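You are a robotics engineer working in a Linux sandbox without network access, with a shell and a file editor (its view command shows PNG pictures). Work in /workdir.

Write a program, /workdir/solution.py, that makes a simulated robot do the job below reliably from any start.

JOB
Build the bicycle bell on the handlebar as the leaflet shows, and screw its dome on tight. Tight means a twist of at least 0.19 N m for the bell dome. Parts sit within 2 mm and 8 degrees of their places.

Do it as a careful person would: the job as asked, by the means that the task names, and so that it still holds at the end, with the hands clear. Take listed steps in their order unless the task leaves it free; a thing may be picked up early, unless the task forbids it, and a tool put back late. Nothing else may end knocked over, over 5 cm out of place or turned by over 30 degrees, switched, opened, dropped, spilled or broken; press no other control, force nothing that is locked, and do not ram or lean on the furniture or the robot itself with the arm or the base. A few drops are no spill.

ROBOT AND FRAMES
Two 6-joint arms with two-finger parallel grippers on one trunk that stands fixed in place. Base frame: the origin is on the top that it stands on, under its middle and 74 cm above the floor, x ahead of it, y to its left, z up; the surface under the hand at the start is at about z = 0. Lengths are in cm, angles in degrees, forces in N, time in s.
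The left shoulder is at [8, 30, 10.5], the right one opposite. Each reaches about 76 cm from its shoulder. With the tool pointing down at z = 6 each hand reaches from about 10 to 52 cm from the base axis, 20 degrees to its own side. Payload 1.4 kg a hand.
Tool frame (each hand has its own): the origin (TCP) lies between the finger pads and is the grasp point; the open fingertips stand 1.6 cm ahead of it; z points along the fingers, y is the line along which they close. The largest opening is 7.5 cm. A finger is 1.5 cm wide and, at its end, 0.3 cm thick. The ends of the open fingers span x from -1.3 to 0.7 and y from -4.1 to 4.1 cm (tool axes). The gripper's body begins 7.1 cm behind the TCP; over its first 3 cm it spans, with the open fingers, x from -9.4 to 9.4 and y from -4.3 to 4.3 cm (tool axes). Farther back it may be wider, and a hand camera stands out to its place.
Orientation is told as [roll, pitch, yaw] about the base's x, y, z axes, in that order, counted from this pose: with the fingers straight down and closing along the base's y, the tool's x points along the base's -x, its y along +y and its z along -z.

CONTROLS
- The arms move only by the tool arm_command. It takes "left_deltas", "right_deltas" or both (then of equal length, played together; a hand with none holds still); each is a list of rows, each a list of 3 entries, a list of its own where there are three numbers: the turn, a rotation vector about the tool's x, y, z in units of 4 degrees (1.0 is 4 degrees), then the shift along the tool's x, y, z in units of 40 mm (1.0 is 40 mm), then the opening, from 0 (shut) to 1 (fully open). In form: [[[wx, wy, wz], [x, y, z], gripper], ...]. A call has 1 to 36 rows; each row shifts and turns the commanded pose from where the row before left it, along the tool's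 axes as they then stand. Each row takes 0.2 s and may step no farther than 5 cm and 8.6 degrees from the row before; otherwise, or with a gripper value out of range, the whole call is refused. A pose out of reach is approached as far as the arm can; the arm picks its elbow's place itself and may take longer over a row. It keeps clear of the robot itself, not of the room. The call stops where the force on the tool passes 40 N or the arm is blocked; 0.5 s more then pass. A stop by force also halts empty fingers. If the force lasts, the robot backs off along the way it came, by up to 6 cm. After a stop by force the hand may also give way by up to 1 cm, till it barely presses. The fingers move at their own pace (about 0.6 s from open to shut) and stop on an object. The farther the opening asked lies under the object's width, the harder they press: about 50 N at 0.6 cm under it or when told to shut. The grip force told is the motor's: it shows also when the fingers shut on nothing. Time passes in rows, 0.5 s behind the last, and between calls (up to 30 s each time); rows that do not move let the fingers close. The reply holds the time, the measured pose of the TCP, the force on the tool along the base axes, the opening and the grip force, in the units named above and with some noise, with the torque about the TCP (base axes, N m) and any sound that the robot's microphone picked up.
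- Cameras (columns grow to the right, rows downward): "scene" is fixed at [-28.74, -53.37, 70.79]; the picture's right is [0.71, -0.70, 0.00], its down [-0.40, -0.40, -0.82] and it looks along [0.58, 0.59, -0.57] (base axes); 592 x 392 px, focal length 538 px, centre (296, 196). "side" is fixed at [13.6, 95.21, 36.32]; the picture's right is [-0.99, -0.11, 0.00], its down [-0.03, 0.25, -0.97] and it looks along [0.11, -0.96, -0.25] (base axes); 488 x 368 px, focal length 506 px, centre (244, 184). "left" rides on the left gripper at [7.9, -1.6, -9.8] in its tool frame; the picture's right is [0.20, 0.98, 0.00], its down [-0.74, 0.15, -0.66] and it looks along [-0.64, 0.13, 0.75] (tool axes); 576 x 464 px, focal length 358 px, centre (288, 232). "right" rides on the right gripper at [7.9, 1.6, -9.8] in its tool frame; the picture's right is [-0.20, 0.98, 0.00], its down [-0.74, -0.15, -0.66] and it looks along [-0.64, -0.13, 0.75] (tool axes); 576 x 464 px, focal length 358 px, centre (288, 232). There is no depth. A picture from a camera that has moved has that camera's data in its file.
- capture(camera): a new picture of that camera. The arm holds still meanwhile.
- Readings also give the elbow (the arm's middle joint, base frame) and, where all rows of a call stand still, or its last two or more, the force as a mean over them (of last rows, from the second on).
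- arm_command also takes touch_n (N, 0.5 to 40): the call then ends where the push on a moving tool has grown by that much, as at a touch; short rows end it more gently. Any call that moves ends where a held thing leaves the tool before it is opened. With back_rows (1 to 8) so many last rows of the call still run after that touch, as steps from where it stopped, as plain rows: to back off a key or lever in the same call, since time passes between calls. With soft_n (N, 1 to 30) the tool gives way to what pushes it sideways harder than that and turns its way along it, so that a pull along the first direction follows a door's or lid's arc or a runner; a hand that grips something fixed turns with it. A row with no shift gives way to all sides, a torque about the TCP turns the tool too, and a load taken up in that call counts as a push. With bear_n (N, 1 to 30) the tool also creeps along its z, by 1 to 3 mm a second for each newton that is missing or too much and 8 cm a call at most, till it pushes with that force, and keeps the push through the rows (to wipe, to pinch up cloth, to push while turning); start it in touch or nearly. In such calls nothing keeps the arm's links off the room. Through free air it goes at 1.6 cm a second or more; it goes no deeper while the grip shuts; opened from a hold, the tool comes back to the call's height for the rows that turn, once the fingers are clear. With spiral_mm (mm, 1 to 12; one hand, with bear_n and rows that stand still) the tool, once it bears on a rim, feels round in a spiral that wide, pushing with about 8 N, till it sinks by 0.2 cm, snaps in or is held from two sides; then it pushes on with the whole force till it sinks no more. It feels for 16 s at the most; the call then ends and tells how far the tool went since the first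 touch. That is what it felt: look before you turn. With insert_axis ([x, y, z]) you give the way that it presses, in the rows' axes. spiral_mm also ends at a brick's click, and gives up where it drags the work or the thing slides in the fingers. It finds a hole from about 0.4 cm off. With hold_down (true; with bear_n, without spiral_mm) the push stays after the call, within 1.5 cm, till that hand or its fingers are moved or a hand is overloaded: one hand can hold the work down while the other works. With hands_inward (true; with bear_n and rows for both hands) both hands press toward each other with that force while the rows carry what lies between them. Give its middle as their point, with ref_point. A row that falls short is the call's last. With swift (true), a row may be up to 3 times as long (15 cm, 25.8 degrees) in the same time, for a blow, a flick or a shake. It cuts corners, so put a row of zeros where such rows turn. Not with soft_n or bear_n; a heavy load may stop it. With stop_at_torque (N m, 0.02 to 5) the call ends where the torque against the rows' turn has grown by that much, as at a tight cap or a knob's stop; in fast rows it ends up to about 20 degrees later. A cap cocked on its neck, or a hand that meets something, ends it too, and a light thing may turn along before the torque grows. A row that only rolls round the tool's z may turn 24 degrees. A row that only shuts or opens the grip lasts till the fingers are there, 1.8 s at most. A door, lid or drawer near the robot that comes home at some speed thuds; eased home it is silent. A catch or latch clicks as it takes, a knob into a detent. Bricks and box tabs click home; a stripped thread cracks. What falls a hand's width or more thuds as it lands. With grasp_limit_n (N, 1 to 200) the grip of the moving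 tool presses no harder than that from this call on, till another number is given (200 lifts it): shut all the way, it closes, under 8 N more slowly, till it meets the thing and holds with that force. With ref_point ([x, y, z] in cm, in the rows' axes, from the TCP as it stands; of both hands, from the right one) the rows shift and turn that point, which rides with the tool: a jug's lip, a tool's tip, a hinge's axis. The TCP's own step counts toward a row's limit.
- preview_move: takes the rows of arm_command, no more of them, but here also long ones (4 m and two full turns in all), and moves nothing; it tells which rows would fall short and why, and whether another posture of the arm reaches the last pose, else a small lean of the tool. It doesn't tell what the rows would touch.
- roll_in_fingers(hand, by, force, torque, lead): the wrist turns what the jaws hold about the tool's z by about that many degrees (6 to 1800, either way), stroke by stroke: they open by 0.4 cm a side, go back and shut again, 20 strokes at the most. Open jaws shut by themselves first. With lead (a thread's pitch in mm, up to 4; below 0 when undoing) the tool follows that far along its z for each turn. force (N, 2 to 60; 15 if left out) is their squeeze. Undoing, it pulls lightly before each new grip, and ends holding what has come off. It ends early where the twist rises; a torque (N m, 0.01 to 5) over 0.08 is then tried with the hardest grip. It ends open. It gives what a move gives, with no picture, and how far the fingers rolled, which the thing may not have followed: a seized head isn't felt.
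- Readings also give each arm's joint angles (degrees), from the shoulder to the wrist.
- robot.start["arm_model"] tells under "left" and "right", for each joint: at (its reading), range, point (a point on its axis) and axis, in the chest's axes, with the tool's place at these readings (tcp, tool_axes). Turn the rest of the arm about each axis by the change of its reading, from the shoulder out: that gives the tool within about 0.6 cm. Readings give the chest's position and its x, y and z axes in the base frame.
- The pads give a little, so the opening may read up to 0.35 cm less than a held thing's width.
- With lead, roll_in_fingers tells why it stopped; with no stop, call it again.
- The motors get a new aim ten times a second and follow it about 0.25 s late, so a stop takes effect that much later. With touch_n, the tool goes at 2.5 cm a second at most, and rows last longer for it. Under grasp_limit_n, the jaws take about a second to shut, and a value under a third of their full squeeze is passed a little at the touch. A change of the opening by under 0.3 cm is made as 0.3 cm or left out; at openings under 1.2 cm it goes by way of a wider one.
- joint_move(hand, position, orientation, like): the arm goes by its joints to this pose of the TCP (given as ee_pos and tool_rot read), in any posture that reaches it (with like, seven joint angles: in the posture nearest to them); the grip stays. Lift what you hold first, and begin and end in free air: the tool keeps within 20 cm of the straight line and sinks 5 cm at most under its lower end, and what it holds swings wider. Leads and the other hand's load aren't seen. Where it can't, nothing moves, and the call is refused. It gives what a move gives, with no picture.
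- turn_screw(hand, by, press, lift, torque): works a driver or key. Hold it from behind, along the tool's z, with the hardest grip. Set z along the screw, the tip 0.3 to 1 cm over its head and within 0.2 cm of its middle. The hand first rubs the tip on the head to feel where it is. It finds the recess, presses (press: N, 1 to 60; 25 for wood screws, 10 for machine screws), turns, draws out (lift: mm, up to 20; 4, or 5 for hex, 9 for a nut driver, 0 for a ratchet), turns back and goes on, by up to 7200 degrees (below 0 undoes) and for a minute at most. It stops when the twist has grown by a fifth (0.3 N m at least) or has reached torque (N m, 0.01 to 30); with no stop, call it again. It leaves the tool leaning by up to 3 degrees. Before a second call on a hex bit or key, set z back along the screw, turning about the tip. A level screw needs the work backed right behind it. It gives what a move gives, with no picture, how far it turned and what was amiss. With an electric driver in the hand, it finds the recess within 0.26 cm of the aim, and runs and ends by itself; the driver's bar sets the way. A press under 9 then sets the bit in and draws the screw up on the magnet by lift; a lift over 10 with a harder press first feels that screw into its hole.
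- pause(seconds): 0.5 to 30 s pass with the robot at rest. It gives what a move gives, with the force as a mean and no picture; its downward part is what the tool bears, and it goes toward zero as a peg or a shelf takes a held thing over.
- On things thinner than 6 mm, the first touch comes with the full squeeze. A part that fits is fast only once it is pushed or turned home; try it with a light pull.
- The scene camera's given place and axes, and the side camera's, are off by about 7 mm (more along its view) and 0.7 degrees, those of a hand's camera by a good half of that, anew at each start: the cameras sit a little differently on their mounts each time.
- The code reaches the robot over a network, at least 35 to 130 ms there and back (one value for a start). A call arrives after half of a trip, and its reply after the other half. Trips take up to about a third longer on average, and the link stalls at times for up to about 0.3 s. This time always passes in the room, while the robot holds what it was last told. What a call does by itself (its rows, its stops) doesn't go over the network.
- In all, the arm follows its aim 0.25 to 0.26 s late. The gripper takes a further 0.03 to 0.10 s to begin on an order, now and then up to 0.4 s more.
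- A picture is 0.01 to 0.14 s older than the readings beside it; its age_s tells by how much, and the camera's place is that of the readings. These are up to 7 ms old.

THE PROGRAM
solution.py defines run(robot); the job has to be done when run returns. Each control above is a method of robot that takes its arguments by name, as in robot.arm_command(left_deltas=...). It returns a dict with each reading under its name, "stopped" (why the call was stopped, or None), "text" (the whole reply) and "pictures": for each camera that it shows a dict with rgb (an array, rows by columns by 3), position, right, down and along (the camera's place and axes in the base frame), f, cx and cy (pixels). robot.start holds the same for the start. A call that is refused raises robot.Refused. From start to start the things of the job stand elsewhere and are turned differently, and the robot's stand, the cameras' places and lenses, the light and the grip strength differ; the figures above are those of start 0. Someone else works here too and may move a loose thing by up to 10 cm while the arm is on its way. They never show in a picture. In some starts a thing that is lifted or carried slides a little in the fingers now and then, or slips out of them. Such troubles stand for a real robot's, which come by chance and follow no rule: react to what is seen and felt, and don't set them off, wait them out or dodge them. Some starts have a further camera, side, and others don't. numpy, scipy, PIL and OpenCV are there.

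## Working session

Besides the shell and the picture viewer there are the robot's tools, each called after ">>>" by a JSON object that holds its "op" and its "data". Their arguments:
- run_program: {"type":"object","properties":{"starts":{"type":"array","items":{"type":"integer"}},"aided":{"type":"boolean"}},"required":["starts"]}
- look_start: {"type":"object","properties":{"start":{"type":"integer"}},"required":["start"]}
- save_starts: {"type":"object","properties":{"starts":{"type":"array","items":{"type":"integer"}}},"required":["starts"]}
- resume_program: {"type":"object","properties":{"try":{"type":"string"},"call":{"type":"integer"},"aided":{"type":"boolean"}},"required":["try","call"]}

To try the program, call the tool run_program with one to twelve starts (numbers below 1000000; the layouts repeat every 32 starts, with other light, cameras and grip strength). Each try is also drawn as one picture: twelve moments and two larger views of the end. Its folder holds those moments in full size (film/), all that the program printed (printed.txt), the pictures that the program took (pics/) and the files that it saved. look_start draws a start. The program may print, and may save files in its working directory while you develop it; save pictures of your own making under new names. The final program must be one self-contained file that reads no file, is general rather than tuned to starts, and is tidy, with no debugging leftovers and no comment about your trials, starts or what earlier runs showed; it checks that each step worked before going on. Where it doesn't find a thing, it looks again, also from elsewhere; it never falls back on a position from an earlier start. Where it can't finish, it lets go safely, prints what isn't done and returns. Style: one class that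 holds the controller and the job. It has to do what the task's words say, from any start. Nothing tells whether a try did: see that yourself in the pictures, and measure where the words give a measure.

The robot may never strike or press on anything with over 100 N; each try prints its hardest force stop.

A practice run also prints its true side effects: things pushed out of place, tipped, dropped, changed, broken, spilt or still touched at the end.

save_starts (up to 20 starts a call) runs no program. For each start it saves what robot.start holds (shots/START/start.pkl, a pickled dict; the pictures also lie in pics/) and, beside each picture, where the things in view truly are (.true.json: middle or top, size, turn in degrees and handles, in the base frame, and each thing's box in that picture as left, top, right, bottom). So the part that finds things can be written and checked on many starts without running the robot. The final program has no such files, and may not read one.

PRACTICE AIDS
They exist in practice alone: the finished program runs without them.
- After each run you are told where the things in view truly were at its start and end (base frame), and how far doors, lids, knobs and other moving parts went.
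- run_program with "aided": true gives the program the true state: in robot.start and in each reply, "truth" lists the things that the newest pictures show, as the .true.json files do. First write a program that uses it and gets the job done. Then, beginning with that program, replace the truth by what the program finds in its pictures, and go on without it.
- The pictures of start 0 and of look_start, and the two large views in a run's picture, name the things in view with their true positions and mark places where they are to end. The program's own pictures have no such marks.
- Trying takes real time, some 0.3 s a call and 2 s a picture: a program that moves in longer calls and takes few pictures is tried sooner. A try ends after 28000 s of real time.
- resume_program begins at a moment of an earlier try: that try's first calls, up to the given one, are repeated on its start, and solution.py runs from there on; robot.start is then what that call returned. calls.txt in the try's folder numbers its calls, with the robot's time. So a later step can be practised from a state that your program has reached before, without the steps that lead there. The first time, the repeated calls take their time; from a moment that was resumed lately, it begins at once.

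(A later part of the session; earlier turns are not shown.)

```bash
cd /workdir/dev; cat p3_vision.py
```

```text
# --------------------------------------------------------------------------------------------- vision

HORIZON_DIP = .1  # how far under the level a mirror shows the far edge of the table


def ramp(value, low, high):
    return np.clip((value - low) / (high - low), 0, 1)


def picture(shot, T=None):
    """A picture made ready for fitting: its tone, how much each pixel looks like each paint, and its camera."""
    rgb = shot['rgb'].astype(np.float32)
    r, g, b = np.moveaxis(cv2.GaussianBlur(rgb, (0, 0), .8), 2, 0)
    light = (r + g + b) / 3 + 10
    warm = ramp((r - b) / light, .14, .3)
    red = ramp((r - np.maximum(g, b)) / light, .4, .75)
    yellow = (np.minimum(r, g) - b) / light
    brass = ramp(cv2.morphologyEx(yellow.clip(np.median(yellow)), cv2.MORPH_TOPHAT, np.ones((27, 27))), .08, .24)
    tints = [0 * r, red, ramp((b - np.maximum(r, g)) / light, .2, .42), brass,
             warm * (1 - red), (1 - warm) * ramp(np.minimum(r, b), 70, 120), ramp(np.minimum(r, b), 70, 120)]
    if T is None:
        T = pose(shift=shot['position'])
        T[:3, :3] = Rotation.from_matrix(np.transpose([shot['right'], shot['down'], shot['along']])).as_matrix()
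    return NS(tone=cv2.GaussianBlur(np.sqrt(rgb + 4), (0, 0), .6), tints=np.array(tints), T=T, f=shot['f'],
              glare=ramp(light, 190, 230), centre=np.array([shot['cx'], shot['cy']]) - .5,
              size=np.array(rgb.shape[1::-1]), screens=[])


def project(pic, points):
    seen = carry(inv(pic.T), points)
    return seen[..., :2] / np.maximum(seen[..., 2:], 1e-3) * pic.f + pic.centre


def framed(pic, pixels, border=3):
    return ((pixels > border) & (pixels < pic.size - 1 - border)).all(-1)


def cast(pic, pixel, height):
    """Where the ray through a pixel comes down to this height."""
    ray = pic.T[:3, :3] @ np.r_[(pixel - pic.centre) / pic.f, 1]
    return pic.T[:3, 3] + ray * (height - pic.T[2, 3]) / min(ray[2], -1e-3)


def hidden(placed, eye, points, slack):
    """Which points lie behind or inside the placed shapes, these grown by the slack."""
    out = np.zeros(len(points), bool)
    for body, T in placed:
        back = inv(T)
        start, ends = carry(back, eye), carry(back, points)
        for solid in body.solids:
            a = solid.normals @ start - solid.offsets - slack
            b = ends @ solid.normals.T - solid.offsets - slack
            near = ~((a > 0) & (b > 0)).any(1)
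            b = b[near]
            cross = a / np.where(a == b, 1e-9, a - b)
            out[near] |= np.where(a > 0, cross, 0).max(1) < np.where(b > 0, cross, 1).min(1)
    return out


def uncovered(pic):
    """Which pixels show something else than the camera's own hand."""
    pixels = np.mgrid[2:pic.size[1]:4, 2:pic.size[0]:4][::-1]
    far = carry(pic.T, 20 * np.c_[(pixels.reshape(2, -1).T - pic.centre) / pic.f, np.ones(pixels[0].size)])
    free = ~hidden(pic.screens, pic.T[:3, 3], far, .15).reshape(pixels.shape[1:])
    return cv2.resize(free.astype(np.uint8), tuple(pic.size), interpolation=cv2.INTER_NEAREST)


def edges(body, T, pic, screens=(), stride=1):
    """The edge points of a shape that the picture should show, with their pixels and outward directions."""
    eye = carry(inv(T), pic.T[:3, 3])
    rays, faces = unit(eye - body.points), np.array([body.face_a, body.face_b])
    facing = (faces * rays).sum(2)
    front, skyward = facing > 0, 2 * facing * (faces @ T[2, :3]) > rays @ T[2, :3] - HORIZON_DIP
    outline = (front[0] != front[1]) & ~body.hole
    horizon = (skyward[0] != skyward[1]) & body.mirror & front.all(0)
    k = np.flatnonzero((outline | horizon | body.crease & front.any(0)) & (body.trust > 0))[::stride]
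    k = k[~hidden([(body, np.eye(4))], eye, body.points[k], -.012)]
    points = carry(T, body.points[k])
    pixels = project(pic, points)
    run = project(pic, carry(T, body.points[k] + body.runs[k])) - pixels
    normals = unit(run[:, ::-1] * [1, -1])
    outward = project(pic, carry(T, body.points[k] + .01 * (body.face_a[k] + body.face_b[k]))) - pixels
    normals *= np.where((normals * outward).sum(1, keepdims=True) < 0, -1, 1)
    weight = np.minimum(norm(run, axis=1), 6) * body.trust[k] * np.where(outline | horizon | body.hole, 1, .4)[k]
    paint = np.where(horizon, PAINTS.index('ivory'), body.paint * outline)[k]
    shown = framed(pic, pixels) & ~hidden([*pic.screens, *screens], pic.T[:3, 3], points, .06)
    return NS(points=points[shown], pixels=pixels[shown], normals=normals[shown], weight=weight[shown],
              paint=paint[shown], share=weight[shown].sum() / max(weight.sum(), 1e-9))


def tint_at(pic, paint, pixels, glare=0.):
    """How much these pixels look like a paint; glare, which may hide any paint, counts for this much."""
    column, row = np.moveaxis(np.clip(np.rint(pixels).astype(int), 0, pic.size - 1), -1, 0)
    return np.maximum(pic.tints[paint, row, column], glare * pic.glare[row, column])


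def tone_at(pic, pixels):
    return cv2.remap(pic.tone, pixels.astype(np.float32), None, cv2.INTER_LINEAR, borderMode=cv2.BORDER_REPLICATE)


def probe(pic, edge, reach):
    """How far outward of each edge point the likeliest edge of the picture lies, and how clear it is."""
    steps = np.arange(-reach - .5, reach + .51, .25)
    line = edge.pixels[:, None] + steps[:, None] * edge.normals[:, None]
    aside = edge.normals[:, None, ::-1] * [.7, -.7]
    profile = (tone_at(pic, line - aside) + tone_at(pic, line) + tone_at(pic, line + aside)) / 3
    slope, steps, line = norm(profile[:, 4:] - profile[:, :-4], axis=2), steps[2:-2], line[:, 2:-2]
    peak = np.pad((slope[:, 1:-1] >= slope[:, 2:]) & (slope[:, 1:-1] > slope[:, :-2]), ((0, 0), (1, 1)))
    across, paint = 2 * edge.normals[:, None], edge.paint[:, None]
    parting = tint_at(pic, paint, line - across, .4) - tint_at(pic, paint, line + across)
    fitting = np.where(paint > 0, .25 + ramp(parting, 0, .5), 1)
    merit = peak * np.minimum(slope, 2) * fitting * np.exp(-.5 * (steps / (.7 * reach)) ** 2)
    i, j = np.arange(len(merit)), merit.argmax(1).clip(2, len(steps) - 3)
    before, top, after = slope[i, j - 2], slope[i, j], slope[i, j + 2]
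    between = np.clip(.25 * (before - after) / np.minimum(before - 2 * top + after, -1e-6), -.25, .25)
    return steps[j] + between, np.minimum(top, 1) ** 2 * np.minimum(fitting[i, j], 1) * (merit.max(1) > .05)


def fit(body, T, pic, spread, reaches=(4, 3, 2, 1.5), screens=(), expected=None, axes=np.eye(3)):
    """The pose near T whose edges lie on the picture's.

    spread tells how far it may be turned and shifted from the expected pose, along the given axes.
    """
    expected, axes = T if expected is None else expected, np.kron(np.eye(2), axes)
    stiffness = axes / np.square(spread) @ axes.T
    for reach in reaches:
        edge = edges(body, T, pic, screens)
        if len(edge.points) < 12:
            return NS(T=T, match=0., share=0., sureness=0 * stiffness)
        miss, clear = probe(pic, edge, reach)
        weight = edge.weight * clear / (1 + (miss / (.1 * reach ** 2 + .3)) ** 2) / max(reach, 2)
        seen = carry(inv(pic.T), edge.points)
        by_shift = (np.c_[edge.normals, -(edge.normals * seen[:, :2]).sum(1) / seen[:, 2]]
                    * pic.f / seen[:, 2:]) @ pic.T[:3, :3].T
        J = np.c_[np.radians(np.cross(edge.points - T[:3, 3], by_shift)), by_shift]
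        sureness = J.T @ (J * weight[:, None])
        step = np.linalg.solve(sureness + stiffness, J.T @ (weight * miss) + stiffness @ gap(expected, T))
        T = nudged(T, step)
    found = np.average(clear * np.exp(-(miss - J @ step) ** 2), weights=edge.weight)
    painted = (edge.paint > 0) * edge.weight
    inside = (tint_at(pic, edge.paint, edge.pixels - 2 * edge.normals, .7) @ painted + 1) / (painted.sum() + 1)
    return NS(T=T, match=found * np.sqrt(inside), share=edge.share, sureness=sureness)


def merit(found):
    return found.match * np.sqrt(found.share)


def slide(body, T, pic, span, screens=(), width=2.5):
    """Slides a shape level across the picture, up to span pixels, to where its edges fall best."""
    edge = edges(body, T, pic, screens, stride=2 + len(body.points) // 1500)
    if len(edge.points) < 8:
        return 0., T
    count = int(np.ceil(span / width))
    shifts = np.mgrid[-count:count + 1, -count:count + 1].reshape(2, -1).T * width
    inner, outer = (edge.pixels + shifts[:, None] + side * width * edge.normals for side in (-1, 1))
    contrast = np.minimum(norm(tone_at(pic, inner) - tone_at(pic, outer), axis=2) / 3, 1)
    parting = tint_at(pic, edge.paint, inner) - tint_at(pic, edge.paint, outer)
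    scores = np.average(contrast + parting, axis=1, weights=edge.weight) * np.sqrt(edge.share)
    middle = edge.points.mean(0)
    return scores.max(), shifted(T, cast(pic, project(pic, middle) + shifts[scores.argmax()], middle[2]) - middle)


WIDE, NARROW = (9, 7, 6, 5, 4, 3, 2, 1.5), (4, 3, 2, 1.5, 1.5)


def blobs(pic, name):
    """The patches that may belong to a thing, largest first."""
    look = LOOKS[name]
    mask = (pic.tints[PAINTS.index(look.paint)] > .5) * uncovered(pic)
    _, _, stats, middles = cv2.connectedComponentsWithStats(mask)
    found = []
    for count, pixel in zip(stats[1:, 4], middles[1:]):
        spot = cast(pic, pixel, 1.2)
        scale = pic.f / norm(spot - pic.T[:3, 3])
        if look.area[0] < count / scale ** 2 < look.area[1] and scale > 7 and norm(spot) < 70:
            found.append(NS(pixel=pixel, spot=spot, scale=scale, area=count / scale ** 2))
    return sorted(found, key=lambda blob: -blob.area)


def search(name, pic, blob, rest, floor, spread, screens=()):
    """Tries a thing at a patch in every yaw, lying in this way on a floor of this height."""
    body, look = SHAPES[name], LOOKS[name]
    poses = pose(np.outer(range(0, 360 if rest[0] % 180 else look.yaws, 12), Z)) @ lying(name, rest, floor)
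    spot, large = cast(pic, blob.pixel, carry(poses[0], look.anchor)[2]), look.span > 2
    tries = sorted((slide(body, shifted(T, spot - carry(T, look.anchor)), pic, look.span * blob.scale, screens,
                          6 if large else 2) for T in poses), key=lambda tried: -tried[0])
    reaches = (18, 13) + WIDE if large else WIDE[3:]
    return max((fit(body, T, pic, spread, reaches, screens) for _, T in tries[:3]), key=lambda found: found.match)


def measure(body, pic, expected, tight, loose, screens=(), axes=np.eye(3)):
    """The pose of a thing near the expected one: within the tight spread, unless the loose one fits clearly better."""
    starts = [(expected, NARROW), (expected, WIDE), (slide(body, expected, pic, 15, screens)[1], WIDE[2:])]
    near, free = (max((fit(body, T, pic, spread, reaches, screens, expected, axes) for T, reaches in starts),
                      key=lambda found: found.match) for spread in (tight, loose))
    near.note = free.note = np.r_[near.match, free.match, gap(free.T, near.T)]  # dbg
    return free if free.match > 1.05 * near.match + .05 else near


def camera_on_tool(pic):
    """Corrects the told place of a hand's camera by where its own fingers show in a picture."""
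    view = NS(**vars(pic))
    view.T, view.screens = DOWN @ inv(pic.tool) @ pic.T, []
    starts = [slide(pic.fingers, shifted(DOWN, Z * depth), view, 24)[1] for depth in (-.4, 0, .4)]
    best = max((fit(pic.fingers, T, view, [.3, .3, .3, .5, .5, .5], WIDE) for T in starts), key=lambda f: f.match)
    return inv(best.T) @ view.T, best.match


def find_leaflet(pics, bell):
    """The leaflet's pose behind the handlebar, from where its printed face and its bright foot stand out."""
    lean = np.array([np.sin(np.radians(LEAFLET_LEAN)), 0, np.cos(np.radians(LEAFLET_LEAN))])
    foot, rises = np.outer(np.linspace(-19, 19, 8), Y), np.outer(np.linspace(3, 27, 5), lean)
    face = np.r_[rises - 18 * Y, rises - 6 * Y, rises + 6 * Y, rises + 18 * Y]
    beside = np.r_[rises - 24 * Y, rises + 24 * Y]
    grid = np.mgrid[-30:31:2, 5:36, -20:51:2].reshape(3, -1).T
    poses = bell @ pose(np.outer(grid[:, 0], Z), np.c_[grid[:, 1:], np.full(len(grid), -TABLE_TO_FLOOR)])
    scores = np.zeros(len(poses))
    for pic in pics:
        bright, brush = pic.tints[PAINTS.index('bright')], np.ones((5, 5))
        lines = cv2.morphologyEx(pic.tone.mean(2), cv2.MORPH_BLACKHAT, brush) * cv2.dilate(bright, brush)
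        printed, free = ramp(cv2.blur(lines, (31, 31)), .03, .12), uncovered(pic)
        for image, points, weight in ((bright, foot + 1.3 * lean, 2), (bright, foot - 1.5 * X, -2),
                                      (printed, face, 1), (printed, beside, -1)):
            pixels = project(pic, carry(poses, points))
            column, row = np.moveaxis(np.clip(pixels, 0, pic.size - 1).astype(int), -1, 0)
            votes = (image - .4 * (weight > 0)) * free
            scores += weight * (votes[row, column] * framed(pic, pixels)).sum(1)
    return poses[scores.argmax()]
```

```bash
cd /workdir/dev; cat p4_arm.py
```

```text
# ----------------------------------------------------------------------------------------------- arms

HANDS = ('left', 'right')
JOINTS = [0, 1, 3, 4, 5, 6]  # the readings list a third joint that this arm doesn't have
DOWN = pose([0, 180, 0])  # the tool pointing down, closing along y
TIP = 1.6  # from the TCP to the fingertips
WIDEST = 7.5


def read_tool(reading, hand):
    turn = Rotation.from_euler('xyz', reading[hand + '_tool_rot'], degrees=True).as_rotvec(degrees=True)
    return pose(turn, reading[hand + '_ee_pos']) @ DOWN


def partner(hand):
    return HANDS[hand == 'left']


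def arm_model(start, hand):
    told = start['arm_model'][hand]
    chest = pose(shift=start['chest position'])
    chest[:3, :3] = np.transpose(start['chest axes'])
    home = pose(Rotation.from_matrix(np.transpose(told['tool_axes'])).as_rotvec(degrees=True), told['tcp'])
    points, lens = carry(chest, np.array(told['point'])[JOINTS]), picture(start['pictures'][hand])
    return NS(at=np.array(told['at'])[JOINTS], limits=np.array(told['range'])[JOINTS], home=chest @ home,
              points=points, axes=unit(np.array(told['axis'])[JOINTS] @ chest[:3, :3].T), foot=points[0] * [1, 1, 0],
              offsets=np.zeros(6), drift=np.eye(4), lens=lens,
              mount=inv(read_tool(start, hand)) @ lens.T, opening=WIDEST, held=None, parked=False)


def forward(arm, q):
    """The tool's pose at these joint angles, and how a degree of each joint nudges it."""
    T, axes, points = np.eye(4), [], []
    for i, (axis, point) in enumerate(zip(arm.axes, arm.points)):
        T = T @ pose(shift=point) @ pose(np.multiply.outer(q[..., i] - arm.at[i], axis)) @ pose(shift=-point)
        axes.append(T[..., :3, :3] @ axis)
        points.append(carry(T, point))
    T, axes = T @ arm.home, np.stack(axes, -1)
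    levers = T[..., :3, 3:] - np.stack(points, -1)
    return T, np.concatenate([axes, np.radians(np.cross(axes, levers, axis=-2))], -2)


def inverse(arm, T):
    """Joint angles for these tool poses, elbow up, and how many degrees the tightest joint has to spare."""
    q = np.tile(arm.at, T.shape[:-2] + (1,))
    bearing = heading(carry(T, [-4.4, 0, -12]) - arm.foot)
    q[..., 0] = bearing * arm.axes[0, 2]
    q[..., 5] = wrap(heading(T[..., :3, 1]) - 90 - bearing) * np.sign(arm.axes[5, 2])
    scale = np.array([.3, .3, .3, 1, 1, 1])
    for _ in range(12):
        reached, J = forward(arm, q)
        miss, J = gap(T, reached) * scale, J * scale[:, None]
        Jt = np.swapaxes(J, -1, -2)
        step = np.linalg.solve(Jt @ J + 1e-4 * np.eye(6), Jt @ miss[..., None])[..., 0]
        q = q + step / np.maximum(np.abs(step).max(-1, keepdims=True) / 30, 1)
    q[..., 5] = wrap(q[..., 5])
    spare = np.minimum(q - arm.limits[:, 0], arm.limits[:, 1] - q).min(-1)
    return q, np.where(norm(miss, axis=-1) < .02, spare, -90)


def between(a, b, step, turn=7.):
    """Poses on the straight way from a to b, without a."""
    way = gap(b, a)
    count = int(np.ceil(max(norm(way[3:]) / step, norm(way[:3]) / turn, 1e-6)))
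    return nudged(a, np.outer(np.arange(1, count + 1) / count, way))


def backed(tool, distance):
    return tool @ pose(shift=-Z * distance)


def hull_points(opening):
    """Points on the skin of the hand with its camera, in the tool frame."""
    fingers = []
    for z in np.r_[TIP:-2:-.3, -2:-7.2:-.85]:
        far, thick = (np.interp(z, FINGER[:, 0], column) for column in FINGER[:, 1:].T)
        pad = opening / 2 + .047 * (TIP - z)
        for share in np.linspace(0, 1, 3 + int(-far / .4) if z > -2 else 4):
            x, back = far + share * (.57 - far), pad + thick * share + min(thick, .45) * (1 - share)
            fingers += [(x, side * y, z) for side in (1, -1) for y in (pad, back)]
    body = [*product((-9.4, -6, -2.5, 1), (-4.6, 0, 4.6), (-7.1, -10)), *product((6.5, 9.4), (-3, 3), (-8.8, -12)),
            *[(x, y, z) for z in (-14, -19, -24) for x, y in arc(5, count=8, at=(-4.4, 0))]]
    return np.array(fingers + body)


def clearance(points, placed, enough=3., margin=0.):
    """How far each stack of points keeps from the placed shapes, beyond its margins; more than enough isn't told."""
    least = np.full(points.shape[:-1], float(enough))
    for body, T in placed:
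        local = carry(inv(T), points)
        for solid in body.solids:
            near = ((local > solid.corners.min(0) - enough) & (local < solid.corners.max(0) + enough)).all(-1)
            least[near] = np.minimum(least[near], (local[near] @ solid.normals.T - solid.offsets).max(-1))
    return (least - margin).min(-1)


def hand_room(tools, opening, placed, enough=3.):
    """How far a hand in these poses keeps from the placed shapes, beyond a margin that grows from the fingertips."""
    points = hull_points(opening)
    return clearance(carry(tools, points), placed, enough, np.interp(TIP - points[:, 2], (0, 1, 3, 8), (0, .2, .25, .7)))


def whole_hand(tool, opening):
    """A hand with its wrist and camera, as placed shapes."""
    wrist = shape(prism(oblong(10.4, 5.6), -13, -6.5, 'plain', step=9), disc(6.5, -30, -13, 'plain', (-4.4, 0), step=9))
    return [(finger_shape(opening), tool), (wrist, tool)]


# ---------------------------------------------------------------------------------------------- parts

def grasps(name, *kinds):
    """The ways to hold a part: the tool's poses in its frame, the widths, and whether it can be seated so.

    Each kind tells the width, the point that is pinched, how far the fingertips pass it, and the yaws and tilts.
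    """
    found = []
    for kind, (width, point, depth, yaws, tilts) in enumerate(kinds):
        tools = np.array([pose(Z * yaw, point) @ pose(Y * tilt) @ DOWN @ pose(shift=[-.06, 0, depth - TIP])
                          for yaw, tilt in product(yaws, tilts)])
        free = clearance(carry(tools, hull_points(width + .3)), [(SHAPES[name], np.eye(4))]) > 0
        found += [(T, width, kind) for T in tools[free]]
    tools, widths, kind = map(np.array, zip(*found))
    return NS(tools=tools, widths=widths, seats=kind == 0)


def takeovers(name, giving, width):
    """The grasps by which a second hand can take a part that is held so, their widths, and how awkward they are."""
    part = PARTS[name]
    steep = angle(part.grasps.tools[:, :3, 2], -Z) < 17
    tools = pose(np.outer(part.alike, Z))[:, None] @ backed(part.grasps.tools[steep], -.15)
    tools, widths = tools.reshape(-1, 4, 4), np.tile(part.grasps.widths[steep], len(part.alike))
    giver, room = whole_hand(giving, width + RELEASE), np.zeros(len(tools))
    for taken in set(widths):
        room[widths == taken] = np.min([hand_room(backed(tools[widths == taken], back), taken + SLACK, giver, 1.2)
                                        for back in (0, 2)], 0)
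    return tools, widths, np.exp(np.minimum((.1 - room) / .15, 20))


SLACK, NEAR, RELEASE = 1., .75, .45  # how much wider than a part the fingers open: to take it, on the bell, to leave it
STEEP, ROUND = range(-16, 17, 4), range(-180, 180, 10)
ANY_YAW, BOTH_WAYS = range(0, 360, 15), (0, 180)
TURNING = ('lever', 'striker')  # these spin on their pins, and have to point a certain way

# The parts in the leaflet's order: the seat on the bell, the height at which the part meets its pin,
# the yaws that make no difference, and the grasps.
PARTS = {
    'lever': NS(seat=pose(Z * (PIN_LINE + 180), [*LEVER_PIN, 0]), entry=PIN_TOP, alike=(0,), grasps=grasps(
        'lever', (.89, (0, 0, .62), .24, ANY_YAW, STEEP[::2]), (1.68, (2.61, -.18, .7), .3, (-4, 176), ROUND),
        *[(.59, (2.61, y - .18, .85), .15, (86, 266), ROUND) for y in (-.5, .5)])),
    'gear': NS(seat=pose(shift=[*GEAR_PIN, 0]), entry=PIN_TOP, alike=ANY_YAW, grasps=grasps(
        'gear', (1.86, (0, 0, .65), .35, (0,), STEEP), (1.86, (0, 0, .62), .2, (0,), ROUND),
        (.78, (0, 0, .2), .15, (0,), ROUND))),
    'bridge': NS(seat=pose(Z * PIN_LINE, [*(LEVER_PIN + GEAR_PIN) / 2, .8]), entry=PIN_TOP, alike=BOTH_WAYS,
                 grasps=grasps('bridge', (3.52, (0, 0, .3), .2, (90,), STEEP), (3.52, (0, 0, .21), .15, (90,), ROUND),
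                               (.92, (0, 0, .3), .2, (0,), STEEP))),
    'striker': NS(seat=pose(Z * 90, [0, 0, .4]), entry=POST_TOP, alike=BOTH_WAYS, grasps=grasps(
        'striker', (4.29, (0, 0, 1.29), .4, (90,), STEEP), (4.29, (0, 0, 1.25), .25, (90,), ROUND),
        (1.16, (0, 0, 1.06), .3, (0,), ROUND), (.78, (0, 0, .35), .2, range(0, 180, 45), ROUND))),
    'dome': NS(seat=pose(shift=[0, 0, .8]), entry=1.25, alike=ANY_YAW, grasps=grasps(
        'dome', (2 * DOME_RADIUS, (0, 0, .9), .5, (0,), (0,)), (2 * DOME_RADIUS, (0, 0, .5), .3, (0,), ROUND))),
}
```

```bash
cd /workdir/dev; sed -n 1,480p p5_job.py
```

```text
# ------------------------------------------------------------------------------------------------ job

import sys; sys.path.insert(0, '/workdir/dev'); np.set_printoptions(linewidth=200, suppress=True, precision=2)  # dbg
HOVER = 3.5  # how high over a grasp or a seat the hand stops to look
PARKING = (17, -15, 14)  # the stance of an idle hand
OPEN_HAND, IDLE_ARM = finger_shape(WIDEST), shape(disc(9, 0, 40, 'plain', step=9))
APART = 6  # how far from the meeting a hand begins and ends a hand-over
STEP = .22  # the length of a step when feeling downward
PULL = np.array([1, 1, 1, .25, .25, 0])  # how far the command is led aside meanwhile, at the most
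TIGHT = .19  # N m; the twist is read with the wrist's friction in it, so it is taken to twice that


class Trouble(Exception):
    """A step didn't come off, and may be tried again."""


class Failure(Exception):
    """The job can't be finished."""


class BellBuilder:
    """Moves the two arms, keeps track of where things are, and builds the bell."""

    def __init__(self, robot):
        self.robot = robot
        self.reading = robot.start
        self.arms = {hand: arm_model(robot.start, hand) for hand in HANDS}
        self.active = HANDS[0]
        self.places = {}
        self.last_known = np.eye(4)
        self.seated = []
        self.sightings = []
        self.fixtures = shape(
            prism(oblong(150, 150), -5, 0, 'plain', step=50), disc(6.5, 0, 12, 'plain'), disc(3.5, 12, 90, 'plain'),
            *[disc(6, 0, 35, 'plain', arm.foot[:2]) for arm in self.arms.values()])
        self.table = np.mgrid[0:60:3, -57:48:3, 1:2].reshape(3, -1).T
        self.unseen = np.ones(len(self.table))

    def say(self, *a): getattr(self.robot, 'say', print)(f'{self.reading["time_s"]:6.1f} #{getattr(self.robot, "n", 0)}', *[np.round(x, 2) if isinstance(x, (float, np.floating, np.ndarray)) else x for x in a])  # dbg
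    # -- moving

    def joints(self, hand):
        return np.array(self.reading[hand + '_joint angles'])[JOINTS]

    def width(self, hand):
        return self.reading[hand + '_gripper_width']

    def correction(self, hand, q):
        """From where the tool is read to where it truly is, at these joint readings."""
        arm = self.arms[hand]
        return arm.drift @ forward(arm, q + arm.offsets)[0] @ inv(forward(arm, q)[0])

    def tool(self, hand):
        return self.correction(hand, self.joints(hand)) @ read_tool(self.reading, hand)

    def rows(self, hand, path):
        arm = self.arms[hand]
        aims = inv(self.correction(hand, inverse(arm, path)[0] - arm.offsets)) @ path
        steps = twist(inv(np.concatenate([[read_tool(self.reading, hand)], aims[:-1]])) @ aims) / 4
        return [[step[:3].tolist(), step[3:].tolist(), arm.opening / WIDEST] for step in steps]

    def command(self, hand, rows, **options):
        self.active = hand
        try:
            self.reading = self.robot.arm_command(**{hand + '_deltas': rows}, **options)
        except self.robot.Refused as refusal:
            raise Trouble(f'a move was refused: {refusal}')
        return self.reading['stopped']

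    def stay(self, hand, count=1, **options):
        return self.command(hand, [[[0, 0, 0], [0, 0, 0], self.arms[hand].opening / WIDEST]] * count, **options)

    def follow(self, hand, path, **options):
        """Moves through these poses. A stop is a trouble, unless an option asks for it: then True is returned."""
        self.arms[hand].parked = False
        while len(path):
            path = np.r_[between(self.tool(hand), path[0], 4.), path[1:]]
            stopped, path = self.command(hand, self.rows(hand, path[:36]), **options), path[36:]
            if stopped and options:
                return True
            if stopped:
                raise Trouble(stopped)

    def move(self, hand, goal, step=1.):
        self.follow(hand, between(self.tool(hand), goal, step))

    def settle(self, hand, goal, within=.05, tries=4):
        """Moves to a pose in free air, and makes up for what the soft joints leave."""
        for _ in range(tries):
            self.move(hand, goal, .6)
            miss = gap(goal, self.tool(hand))
            if norm(miss[3:5]) < within and abs(miss[5]) < 3 * within and norm(miss[:3]) < 1:
                break
            if norm(self.reading[hand + '_force']) > 6:
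                raise Trouble(f'the {hand} hand is caught on something')

    def lower(self, hand, goal, past=0.):
        """Comes down onto a pose, or so far past it, in small steps; the joints stick if they have to reverse.

        Where the hand bears on something first, it eases off. Returns how high over the pose it got to.
        """
        pull, lag = np.zeros(6), 0
        while lag < 2:
            here = self.tool(hand)
            miss = gap(goal, here)
            if miss[5] > past - .05:
                self.say('lower free', miss)  # dbg
                return -miss[5]
            step = np.clip(pull + miss / 2, -PULL, PULL) - pull
            pull, step[5] = pull + step, max(.6 * (miss[5] - past) - .04, -STEP)
            self.move(hand, nudged(here, step))
            sunk = (here - self.tool(hand))[2, 3]
            lag -= step[5] + sunk
            if sunk < .06 and self.reading[hand + '_force'][2] > 3.5:
                break
        here = self.tool(hand)
        self.say('lower bears', gap(goal, here), lag, self.reading[hand + '_force'][2])  # dbg
        self.move(hand, shifted(here, Z * np.clip(lag - .1, 0, .7)))
        return (here - goal)[2, 3]

    def grip(self, hand, opening, **options):
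        self.arms[hand].opening = min(opening, WIDEST)
        self.stay(hand, **options)

    def placed(self, *but):
        return [(SHAPES[name], T) for name, T in self.places.items() if name not in but]

    def obstacles(self, hand, *but):
        """What a hand has to keep clear of; the other one will be parked, unless it holds a part."""
        other = partner(hand)
        beside = (whole_hand(self.tool(other), self.width(other)) if self.arms[other].held else
                  [(IDLE_ARM, pose(shift=carry(self.stance(other, *PARKING), Z * TIP)))])
        return [(self.fixtures, np.eye(4)), *beside, *self.placed(*but)]

    def room(self, hand, tools, opening, *but, enough=3.):
        return hand_room(tools, opening, self.obstacles(hand, *but), enough)

    def can_hold(self, hand, place):
        """Tells whether the hand can bring its part to this place, as it holds it now."""
        arm = self.arms[hand]
        tool = place @ inv(arm.held.T)
        return inverse(arm, tool)[1] > 1 and self.room(hand, tool, arm.held.width + .15, enough=1) > -.25

    def raised(self, hand, T, height):
        """T lifted to this height, if lower, and leaning outward as far as the arm needs for that."""
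        arm = self.arms[hand]
        outward = unit((T[:3, 3] - arm.foot) * [1, 1, 0])
        leans = np.outer(np.arange(0, 44, 4), np.cross(outward, Z))
        poses = nudged(T, np.c_[leans, np.tile(Z * max(height - T[2, 3], 0), (len(leans), 1))])
        q, spare = inverse(arm, poses)
        best = np.minimum(spare, 2).argmax()
        return (poses[best], q[best]) if spare[best] > -1 else (T, inverse(arm, T)[0])

    def travel(self, hand, goal):
        """Goes to a pose in free air by the lowest way that keeps clear."""
        arm, routes = self.arms[hand], []
        arm.drift = np.eye(4)
        here = self.tool(hand)
        for height in (0, 6, 9, 13, 16, 20):
            (a, q_a), (b, q_b) = self.raised(hand, here, height), self.raised(hand, goal, height)
            way = forward(arm, np.linspace(q_a, q_b, 41))[0]
            size = np.abs(twist(inv(way[:-1]) @ way[1:]))
            count = int(40 * max(norm(size[:, :3], axis=1).max() / 7, norm(size[:, 3:], axis=1).max() / 3.5)) + 1
            way = forward(arm, np.linspace(q_a, q_b, count + 1)[1:])[0]
            path = np.concatenate([between(here, a, 1.5), way, between(b, goal, 1.5)])
            probes = np.concatenate([between(p, q, 1.) for p, q in zip([here, *path], path)])
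            room = self.room(hand, probes, max(arm.opening, self.width(hand)))
            if arm.held:
                load = carry(probes @ arm.held.T, SHAPES[arm.held.name].points[::15])
                room = np.minimum(room, clearance(load, self.obstacles(hand)))
            from_end = np.minimum(*(norm(probes[:, :3, 3] - T[:3, 3], axis=1) * .3 + end
                                    for T, end in ((here, room[0]), (goal, room[-1]))))
            routes.append((np.minimum(room - np.minimum(from_end - .2, 2), 0).min(), -height, path))
            if routes[-1][0] == 0:
                break
        if max(r[0] for r in routes) < -.5: self.say('tight route', np.array([r[0] for r in routes]))  # dbg
        self.follow(hand, max(routes, key=lambda route: route[:2])[2])

    def stance(self, hand, radius, bearing, height, lean=0, roll=0):
        """A tool pose told from the arm's foot; bearing and roll count toward the robot's middle."""
        foot = self.arms[hand].foot
        inward = -np.sign(foot[1])
        return (pose(Z * bearing * inward, foot) @ pose(-Y * lean, [radius, 0, height])
                @ pose(Z * roll * inward) @ DOWN)

    def park(self, hand):
        if not self.arms[hand].parked:
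            self.travel(hand, self.stance(hand, *PARKING))
            self.arms[hand].parked = True

    def go(self, hand, goal):
        """Travels with one hand, the other being out of the way."""
        self.park(partner(hand))
        self.travel(hand, goal)

    # -- looking

    def look(self, hand):
        pic = picture(self.robot.capture(camera=hand)['pictures'][hand])
        pic.hand, pic.q, pic.read = hand, self.joints(hand), read_tool(self.reading, hand)
        pic.fingers = finger_shape(self.width(hand))
        return self.repose(pic)

    def repose(self, pic):
        """Brings the place of a picture's camera up to date with the calibration."""
        pic.tool = self.correction(pic.hand, pic.q) @ pic.read
        pic.T, pic.screens = pic.tool @ self.arms[pic.hand].mount, [(pic.fingers, pic.tool)]
        return pic

    def sight(self, name, pic):
        """Looks for the bell or the board in a picture, and keeps what it shows for the calibration."""
        for blob in blobs(pic, name)[:1]:
            found = search(name, pic, blob, UPRIGHT, 0, [3, 3, 10, 3, 3, 2])
            if found.match > LOOKS[name].match and found.share > .3:
                doubt = 9 * inv(found.sureness + .01 * np.eye(6)) + np.diag(np.square([.3, .3, .3, .12, .12, .12]))
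                self.sightings.append(NS(name=name, hand=pic.hand, q=pic.q, merit=found.match * found.share,
                                         T=inv(self.correction(pic.hand, pic.q)) @ found.T,
                                         weight=np.linalg.cholesky(inv(doubt)).T))

    def calibrate(self):
        """Finds the joints' zero errors under which the bell and the board show level, and the bell at one place."""
        def misses(unknown):
            self.arms['left'].offsets, self.arms['right'].offsets = unknown[:6], unknown[6:12]
            self.places['bell'] = pose(Z * unknown[12], [*unknown[13:], TABLE_TO_FLOOR])
            out = [unknown[:12]]
            for seen in self.sightings:
                T = self.correction(seen.hand, seen.q) @ seen.T
                if seen.name == 'board':
                    self.places['board'] = pose(Z * heading(T[:3, 0]), T[:3, 3] * [1, 1, 0])
                miss = seen.weight @ gap(self.places[seen.name], T)
                out.append(miss / (1 + miss @ miss / 16) ** .4)
            return np.concatenate(out)

        self.sightings.sort(key=lambda seen: seen.merit)
        bell = [seen.T for seen in self.sightings if seen.name == 'bell'][-1]
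        guess = np.r_[np.zeros(12), heading(bell[:3, 0]), bell[:2, 3]]
        misses(least_squares(misses, guess, xtol=1e-3, ftol=1e-3).x)

    def floor(self, name, spot):
        """The height of what a part at this spot would lie on."""
        if name in STANDS and 'board' in self.places:
            if norm(np.abs(carry(inv(self.places['board']), spot)[:2]) - STANDS[name][:2]) < 1.5:
                return STANDS[name][2]
        heights = np.arange(0, 2.2, .05)
        column = (spot * [1, 1, 0] + np.outer(heights, Z))[:, None]
        return heights[clearance(column, self.placed('leaflet', *PARTS)) < .02].max(initial=0)

    def grounded(self, name, T, way=Z):
        """T set straight if it is near a way that the part may lie, and moved along this way till it rests."""
        for rest in LOOKS[name].rests:
            up = T[:3, :3] @ lying(name, rest)[2, :3]
            if angle(up, Z) < 5:
                T = nudged(T, np.r_[np.degrees(np.cross(up, Z)), 0, 0, 0])
        over = carry(T, SHAPES[name].corners)[:, 2].min() - self.floor(name, T[:3, 3])
        return shifted(T, -way * over / way[2])

    def spot(self, name, pic, rests=None, least=0.):
        """Looks for a loose part anywhere in a picture; its edges have to match better than the least."""
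        others, finds = self.placed(name, 'board'), []
        for blob in blobs(pic, name)[:6]:
            if not hidden([(self.fixtures, np.eye(4)), *others], pic.T[:3, 3], blob.spot[None] + Z * .3, .25)[0]:
                finds += [search(name, pic, blob, rest, self.floor(name, blob.spot), [4, 4, 15, 2, 2, .4], others)
                          for rest in rests or LOOKS[name].rests]
                best = max(finds, key=merit)
                self.say('   rests', name, np.array([merit(f) for f in finds]), least)  # dbg
                if merit(best) > max(LOOKS[name].match, least):
                    self.places[name] = self.grounded(name, best.T, best.T[:3, 3] - pic.T[:3, 3])
                    self.say('spotted', name, best.match, best.share, twist(best.T))  # dbg
                    return True

    def in_view(self, hand, tool):
        """How well the hand's camera would show each point of the table from this pose."""
        lens = self.arms[hand].lens
        lens.T = tool @ self.arms[hand].mount
        shown = framed(lens, project(lens, self.table), 30)
        shown[shown] = ~hidden([(OPEN_HAND, tool), *self.placed(*PARTS, 'board')], lens.T[:3, 3], self.table[shown], .8)
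        return shown * np.minimum(26 / norm(self.table - lens.T[:3, 3], axis=1), 1) ** 3

    def find(self, names, doubt):
        """Looks about until these parts are spotted, first where the doubt about the table is greatest."""
        views = []
        for hand in HANDS:
            tools = np.array([self.stance(hand, radius, bearing, height, lean, roll)
                              for (radius, height, lean), bearing, roll in product(
                                  ((19, 13, 0), (27, 12, 0), (35, 10, 0), (43, 11, 20), (50, 12, 35)),
                                  range(-45, 91, 15), (-80, 0, 80))])
            tools = tools[(inverse(self.arms[hand], tools)[1] > 3) & (self.room(hand, tools, WIDEST) > 2)]
            views += [NS(hand=hand, tool=tool, shows=self.in_view(hand, tool)) for tool in tools]
        for _ in range(30):
            if all(name in self.places for name in names):
                return
            views.sort(key=lambda view: view.shows @ doubt * (.6 if self.arms[view.hand].parked else 1))
            view = views.pop()
            self.arms[view.hand].opening = WIDEST
            self.go(view.hand, view.tool)
            pic, doubt = self.look(view.hand), doubt * (1 - .85 * view.shows)
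            for name in names:
                if name not in self.places:
                    self.spot(name, pic)

    def survey(self):
        """Measures the cameras' and the joints' errors, and finds everything."""
        pics, outlooks = [], []
        for hand, arm in self.arms.items():
            self.go(hand, self.stance(hand, 25, 0, 24, 55))
            outlooks.append(self.look(hand))
            arm.mount, match = camera_on_tool(outlooks[-1])
            for radius, bearing, roll in ((24, 30, 0), (26, 60, 0), (30, 55, -70), (30, 35, 70), (28, 40, 110)):
                self.go(hand, self.stance(hand, radius, bearing, 15, 0, roll))
                pics.append(self.look(hand))
                for name in ('bell', 'board'):
                    self.sight(name, pics[-1])
        if not any(seen.name == 'bell' for seen in self.sightings):
            raise Trouble('the base of the bell is not to be seen')
        self.calibrate()
        self.places['leaflet'] = find_leaflet(
            [picture(self.robot.start['pictures']['scene']), *map(self.repose, outlooks + pics)], self.places['bell'])
        for pic in pics:
            self.unseen *= 1 - .85 * self.in_view(pic.hand, pic.tool)
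            for name in PARTS:
                if name not in self.places:
                    self.spot(name, pic)
        self.find(PARTS, self.unseen)
        return True

    # -- planning

    def efforts(self, hand, name, poses, slacks):
        """How awkward each grasp is on a part in each of these poses and like yaws."""
        part, arm = PARTS[name], self.arms[hand]
        tools = (poses[:, None] @ pose(np.outer(part.alike, Z)))[:, :, None] @ part.grasps.tools
        tilt, effort = angle(tools[..., :3, 2], -Z), np.full(tools.shape[:3], np.inf)
        for width in set(part.grasps.widths):
            k = (tilt < 45) & (part.grasps.widths == width) & (norm(tools[..., :3, 3] - arm.foot, axis=-1) < 60)
            if k.any():
                spare = np.minimum(inverse(arm, tools[k])[1], inverse(arm, shifted(tools[k], Z * HOVER))[1])
                k[k], spare = spare > 2, spare[spare > 2]
                room = np.min([self.room(hand, tools[k], width + slack, name, enough=1.2) for slack in slacks], 0)
                effort[k] = 2 / spare + (tilt[k] / 35) ** 2 + np.exp(np.minimum(-room / .1, 20))
        return effort

    def rate(self, name, poses, *slacks):
        """The same for both hands and the best of the like yaws, and the part's poses in that yaw."""
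        poses = np.array(poses)
        effort = np.array([self.efforts(hand, name, poses, slacks) for hand in HANDS])
        return effort.min(2), poses[:, None] @ pose(np.multiply.outer(np.take(PARTS[name].alike, effort.argmin(2)), Z))

    def free_spots(self, name):
        """Free spots on the table: two that both hands reach, and one for each."""
        spots = np.mgrid[10:44:1.5, -40:40:1.5, 0:1].reshape(3, -1).T
        columns = spots[:, None] + np.outer((.5, 2, 5), Z)
        free = np.minimum(clearance(columns, self.placed(name), 12), norm(spots, axis=1) - 8)
        strain = [np.maximum(np.abs(norm(spots - arm.foot, axis=1) - 32) - 7, 0) for arm in self.arms.values()]
        chosen = []
        for needed in ((1, 1), (1, 1), (1, 0), (0, 1)):
            ease = np.sqrt(free.clip(0)) - .15 * (needed @ np.array(strain)) - .005 * np.abs(spots[:, 1])
            chosen.append(spots[ease.argmax()])
            free = free * (norm(spots - chosen[-1], axis=1) > 4)
        return chosen

    def resting_place(self, hand):
        """A free spot for the held part, which lies upright there if the grasp allows."""
        arm, name = self.arms[hand], self.arms[hand].held.name
        spins = pose(np.outer(PARTS[name].alike, Z))
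        lays = np.concatenate([lying(name, rest) @ spins for rest in LOOKS[name].rests])
        lay = lays[np.maximum(angle((lays @ inv(arm.held.T))[:, :3, 2], -Z), 38).argmin()]
        places = np.array([pose(Z * yaw, spot) @ lay for spot in self.free_spots(name) for yaw in range(0, 360, 15)])
        tools = places @ inv(arm.held.T)
        spare = np.minimum(inverse(arm, tools)[1], inverse(arm, shifted(tools, Z * HOVER))[1])
        room = self.room(hand, tools, arm.held.width + RELEASE, enough=1)
        return places[(np.minimum(spare, 12) + 20 * room + np.repeat((4, 4, 0, 0), len(places) // 4)).argmax()]

    def plan(self, name):
        """The first leg of the easiest way to the seat.

        The part may be put down to be taken anew, or handed over in the air to be turned upright.
        """
        part = PARTS[name]
        stops = [self.places[name], self.places['bell'] @ part.seat]
        ratings = [self.rate(name, stops[:1], SLACK), self.rate(name, stops[1:], 0, RELEASE)]
        for detour in (False, True):
            if detour:
                stops += [pose(Z * yaw, spot) for spot in self.free_spots(name)
                          for yaw in range(0, LOOKS[name].yaws, 30)]
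                ratings.append(self.rate(name, stops[2:], SLACK))
            effort, places = (np.concatenate(rated, 1) for rated in zip(*ratings))
            effort[:, 1, ~part.grasps.seats] = np.inf
            to_go = np.where(np.arange(len(stops)) == 1, 0, np.inf)
            for _ in range(3 * detour):
                to_go = np.minimum(to_go, 1 + (effort + (effort + to_go[:, None]).min(1, keepdims=True)).min((0, 2)))
            total = effort[:, :1] + effort + to_go[:, None]
            total[:, 0] = np.inf
            if total.min() < 2.5:
                break
        for h, g in zip(*np.unravel_index(effort[:, 0].argsort(axis=None)[:40], effort[:, 0].shape)):
            if effort[h, 0, g] + 5 < total.min():
                handing = takeovers(name, part.grasps.tools[g], part.grasps.widths[g])[2]
                total[h, 0, g] = effort[h, 0, g] + 5 + np.sort(handing)[:5].mean()
        if total.min() > 100:
            raise Trouble(f'there is no way to take hold of the {name}')
        h, stop, g = np.unravel_index(total.argmin(), total.shape)
        self.say('plan', name, HANDS[h], 'stop', stop, 'total', total.min(), 'efforts', effort[h, 0, g], effort[h, stop, g], 'pick', twist(places[h, 0, g] @ part.grasps.tools[g] @ inv(DOWN)), 'put', twist(places[h, stop, g] @ part.grasps.tools[g] @ inv(DOWN)), 'w', part.grasps.widths[g])  # dbg
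        return NS(hand=HANDS[h], width=part.grasps.widths[g], grasp=part.grasps.tools[g], goal=places[h, stop, g],
                  taking=inv(stops[0]) @ places[h, 0, g] @ part.grasps.tools[g], hands_over=stop == 0, seats=stop == 1)

    def meeting(self, giver):
        """Where the other hand can take the held part over: its pose in the air, the grasp and the width."""
        held, taker, count = self.arms[giver].held, partner(giver), 40000
        grasps, widths, effort = takeovers(held.name, inv(held.T), held.width)
        eyes, points = (grasps @ self.arms[taker].mount)[:, :3, 3], SHAPES[held.name].points[::20]
        giving = [(finger_shape(held.width), inv(held.T))]
        effort += [3 * hidden(giving, eye, points, 0).mean() for eye in eyes]
        dice = np.random.default_rng(0)
        k = dice.choice(np.flatnonzero(effort < effort.min() + 1), count)
        places = pose(Rotation.from_quat(dice.normal(size=(count, 4))).as_rotvec(degrees=True),
                      dice.uniform((14, -20, 5), (42, 20, 24), (count, 3)))
        tools = {giver: places @ inv(held.T), taker: places @ grasps[k]}
        from_bell = norm(places[:, :2, 3] - self.places['bell'][:2, 3], axis=1)
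        effort = effort[k] + places[:, 2, 3] / 8 + 2 * ramp(from_bell, 9, 3)
        for hand, T in tools.items():
            effort[(T[:, 2, 2] > .2) | (angle(T[:, :3, 2], places[:, :3, 3] - self.arms[hand].foot) > 110)] = np.inf
        for (hand, T), back in product(tools.items(), (0, APART)):
            free = np.isfinite(effort)
            spare = inverse(self.arms[hand], backed(T[free], back))[1]
            effort[free] += np.where(spare > 6, 6 / spare, np.inf)
        for (hand, T), back in product(tools.items(), (0, APART)):
            free = np.isfinite(effort)
            room = hand_room(backed(T[free], back), 4, [(self.fixtures, np.eye(4)), *self.placed()])
            effort[free] += np.exp(np.minimum((1.5 - room) / .4, 20))
        for i in np.flatnonzero(effort < 100):
            eye = carry(places[i], eyes[k[i]])
            behind = eye + 4 * (places[i, :3, 3] - eye)
            effort[i] += 1.5 * hidden([(SHAPES['leaflet'], self.places['leaflet'])], eye, behind[None], 1)[0]
        best = effort.argmin()
        self.say('meeting', (effort < 100).sum(), effort[best], places[best, :3, 3], *[(h, T[best, :3, 2].round(1), T[best, :3, 0].round(1)) for h, T in tools.items()], widths[k[best]])  # dbg
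        if effort[best] > 100:
            raise Trouble(f'the {held.name} cannot be handed over')
        return places[best], grasps[k[best]], widths[k[best]]

    # -- handling

    def correct(self, pic, seen, known):
        """Takes the difference between where a thing is seen and where it is for the hand's error in this posture."""
        arm = self.arms[pic.hand]
        arm.drift = known @ inv(seen) @ arm.drift
        self.repose(pic)

    def anchor(self, name, pic, spread):
        """Corrects the hand's place by the bell or the board, if the picture shows enough of it."""
        held, known = self.arms[pic.hand].held, self.places[name]
        screens = self.placed('bell', 'board', 'leaflet') + ([(SHAPES[held.name], pic.tool @ held.T)] if held else [])
        found = max((fit(SHAPES[name], known, pic, spread, reaches, screens)
                     for reaches in (WIDE, (24, 18, 13) + WIDE)), key=lambda found: found.match)
        self.say('anchor', name, found.match, found.share, gap(found.T, known))  # dbg
        if found.match > LOOKS[name].match and found.share > .15:
            self.correct(pic, found.T, known)
            return True

    def check_hold(self, pic):
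        """Measures how the part sits in the fingers, and tells whether it is to be seen there.

        How deep it sits is known better by touch than by a picture.
        """
        held, axes = self.arms[pic.hand].held, pic.tool[:3, :3]
        body, before, screens = in_hand(SHAPES[held.name]), pic.tool @ held.T, self.placed('leaflet', 'board')
        tight = [.1, .3, .1, .1, .03, .01] if held.name == 'dome' else [.5, 1, 2, .1, .03, .01]
        found = measure(body, pic, before, tight, [3, 8, 5, .3, .04, .015], screens, axes)
        self.say('hold', held.name, found.note[:2], gap(inv(pic.tool) @ found.T, held.T), self.robot.true(held.name, found.T, pic))  # dbg
        if found.match < .8 * LOOKS[held.name].match:
            tip = carry(pic.tool, Z * TIP)
            starts = [pose(axis * turn, tip) @ shifted(before, -tip)
                      for axis in (axes[:, 1], before[:3, 2]) for turn in range(-48, 49, 12)]
            moved = max((fit(body, slide(body, T, pic, 20, screens)[1], pic, [3, 10, 10, .5, .05, .3], WIDE[2:],
                             screens, T, axes) for T in starts), key=lambda found: found.match)
            self.say('moved?', moved.match, gap(inv(pic.tool) @ moved.T, held.T))  # dbg
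            found = moved if moved.match > found.match + .12 else found
        self.robot.show(pic, [(held.name, found.T), ('bell', self.places['bell'])], 'hold')  # dbg
        held.T = inv(pic.tool) @ found.T
```

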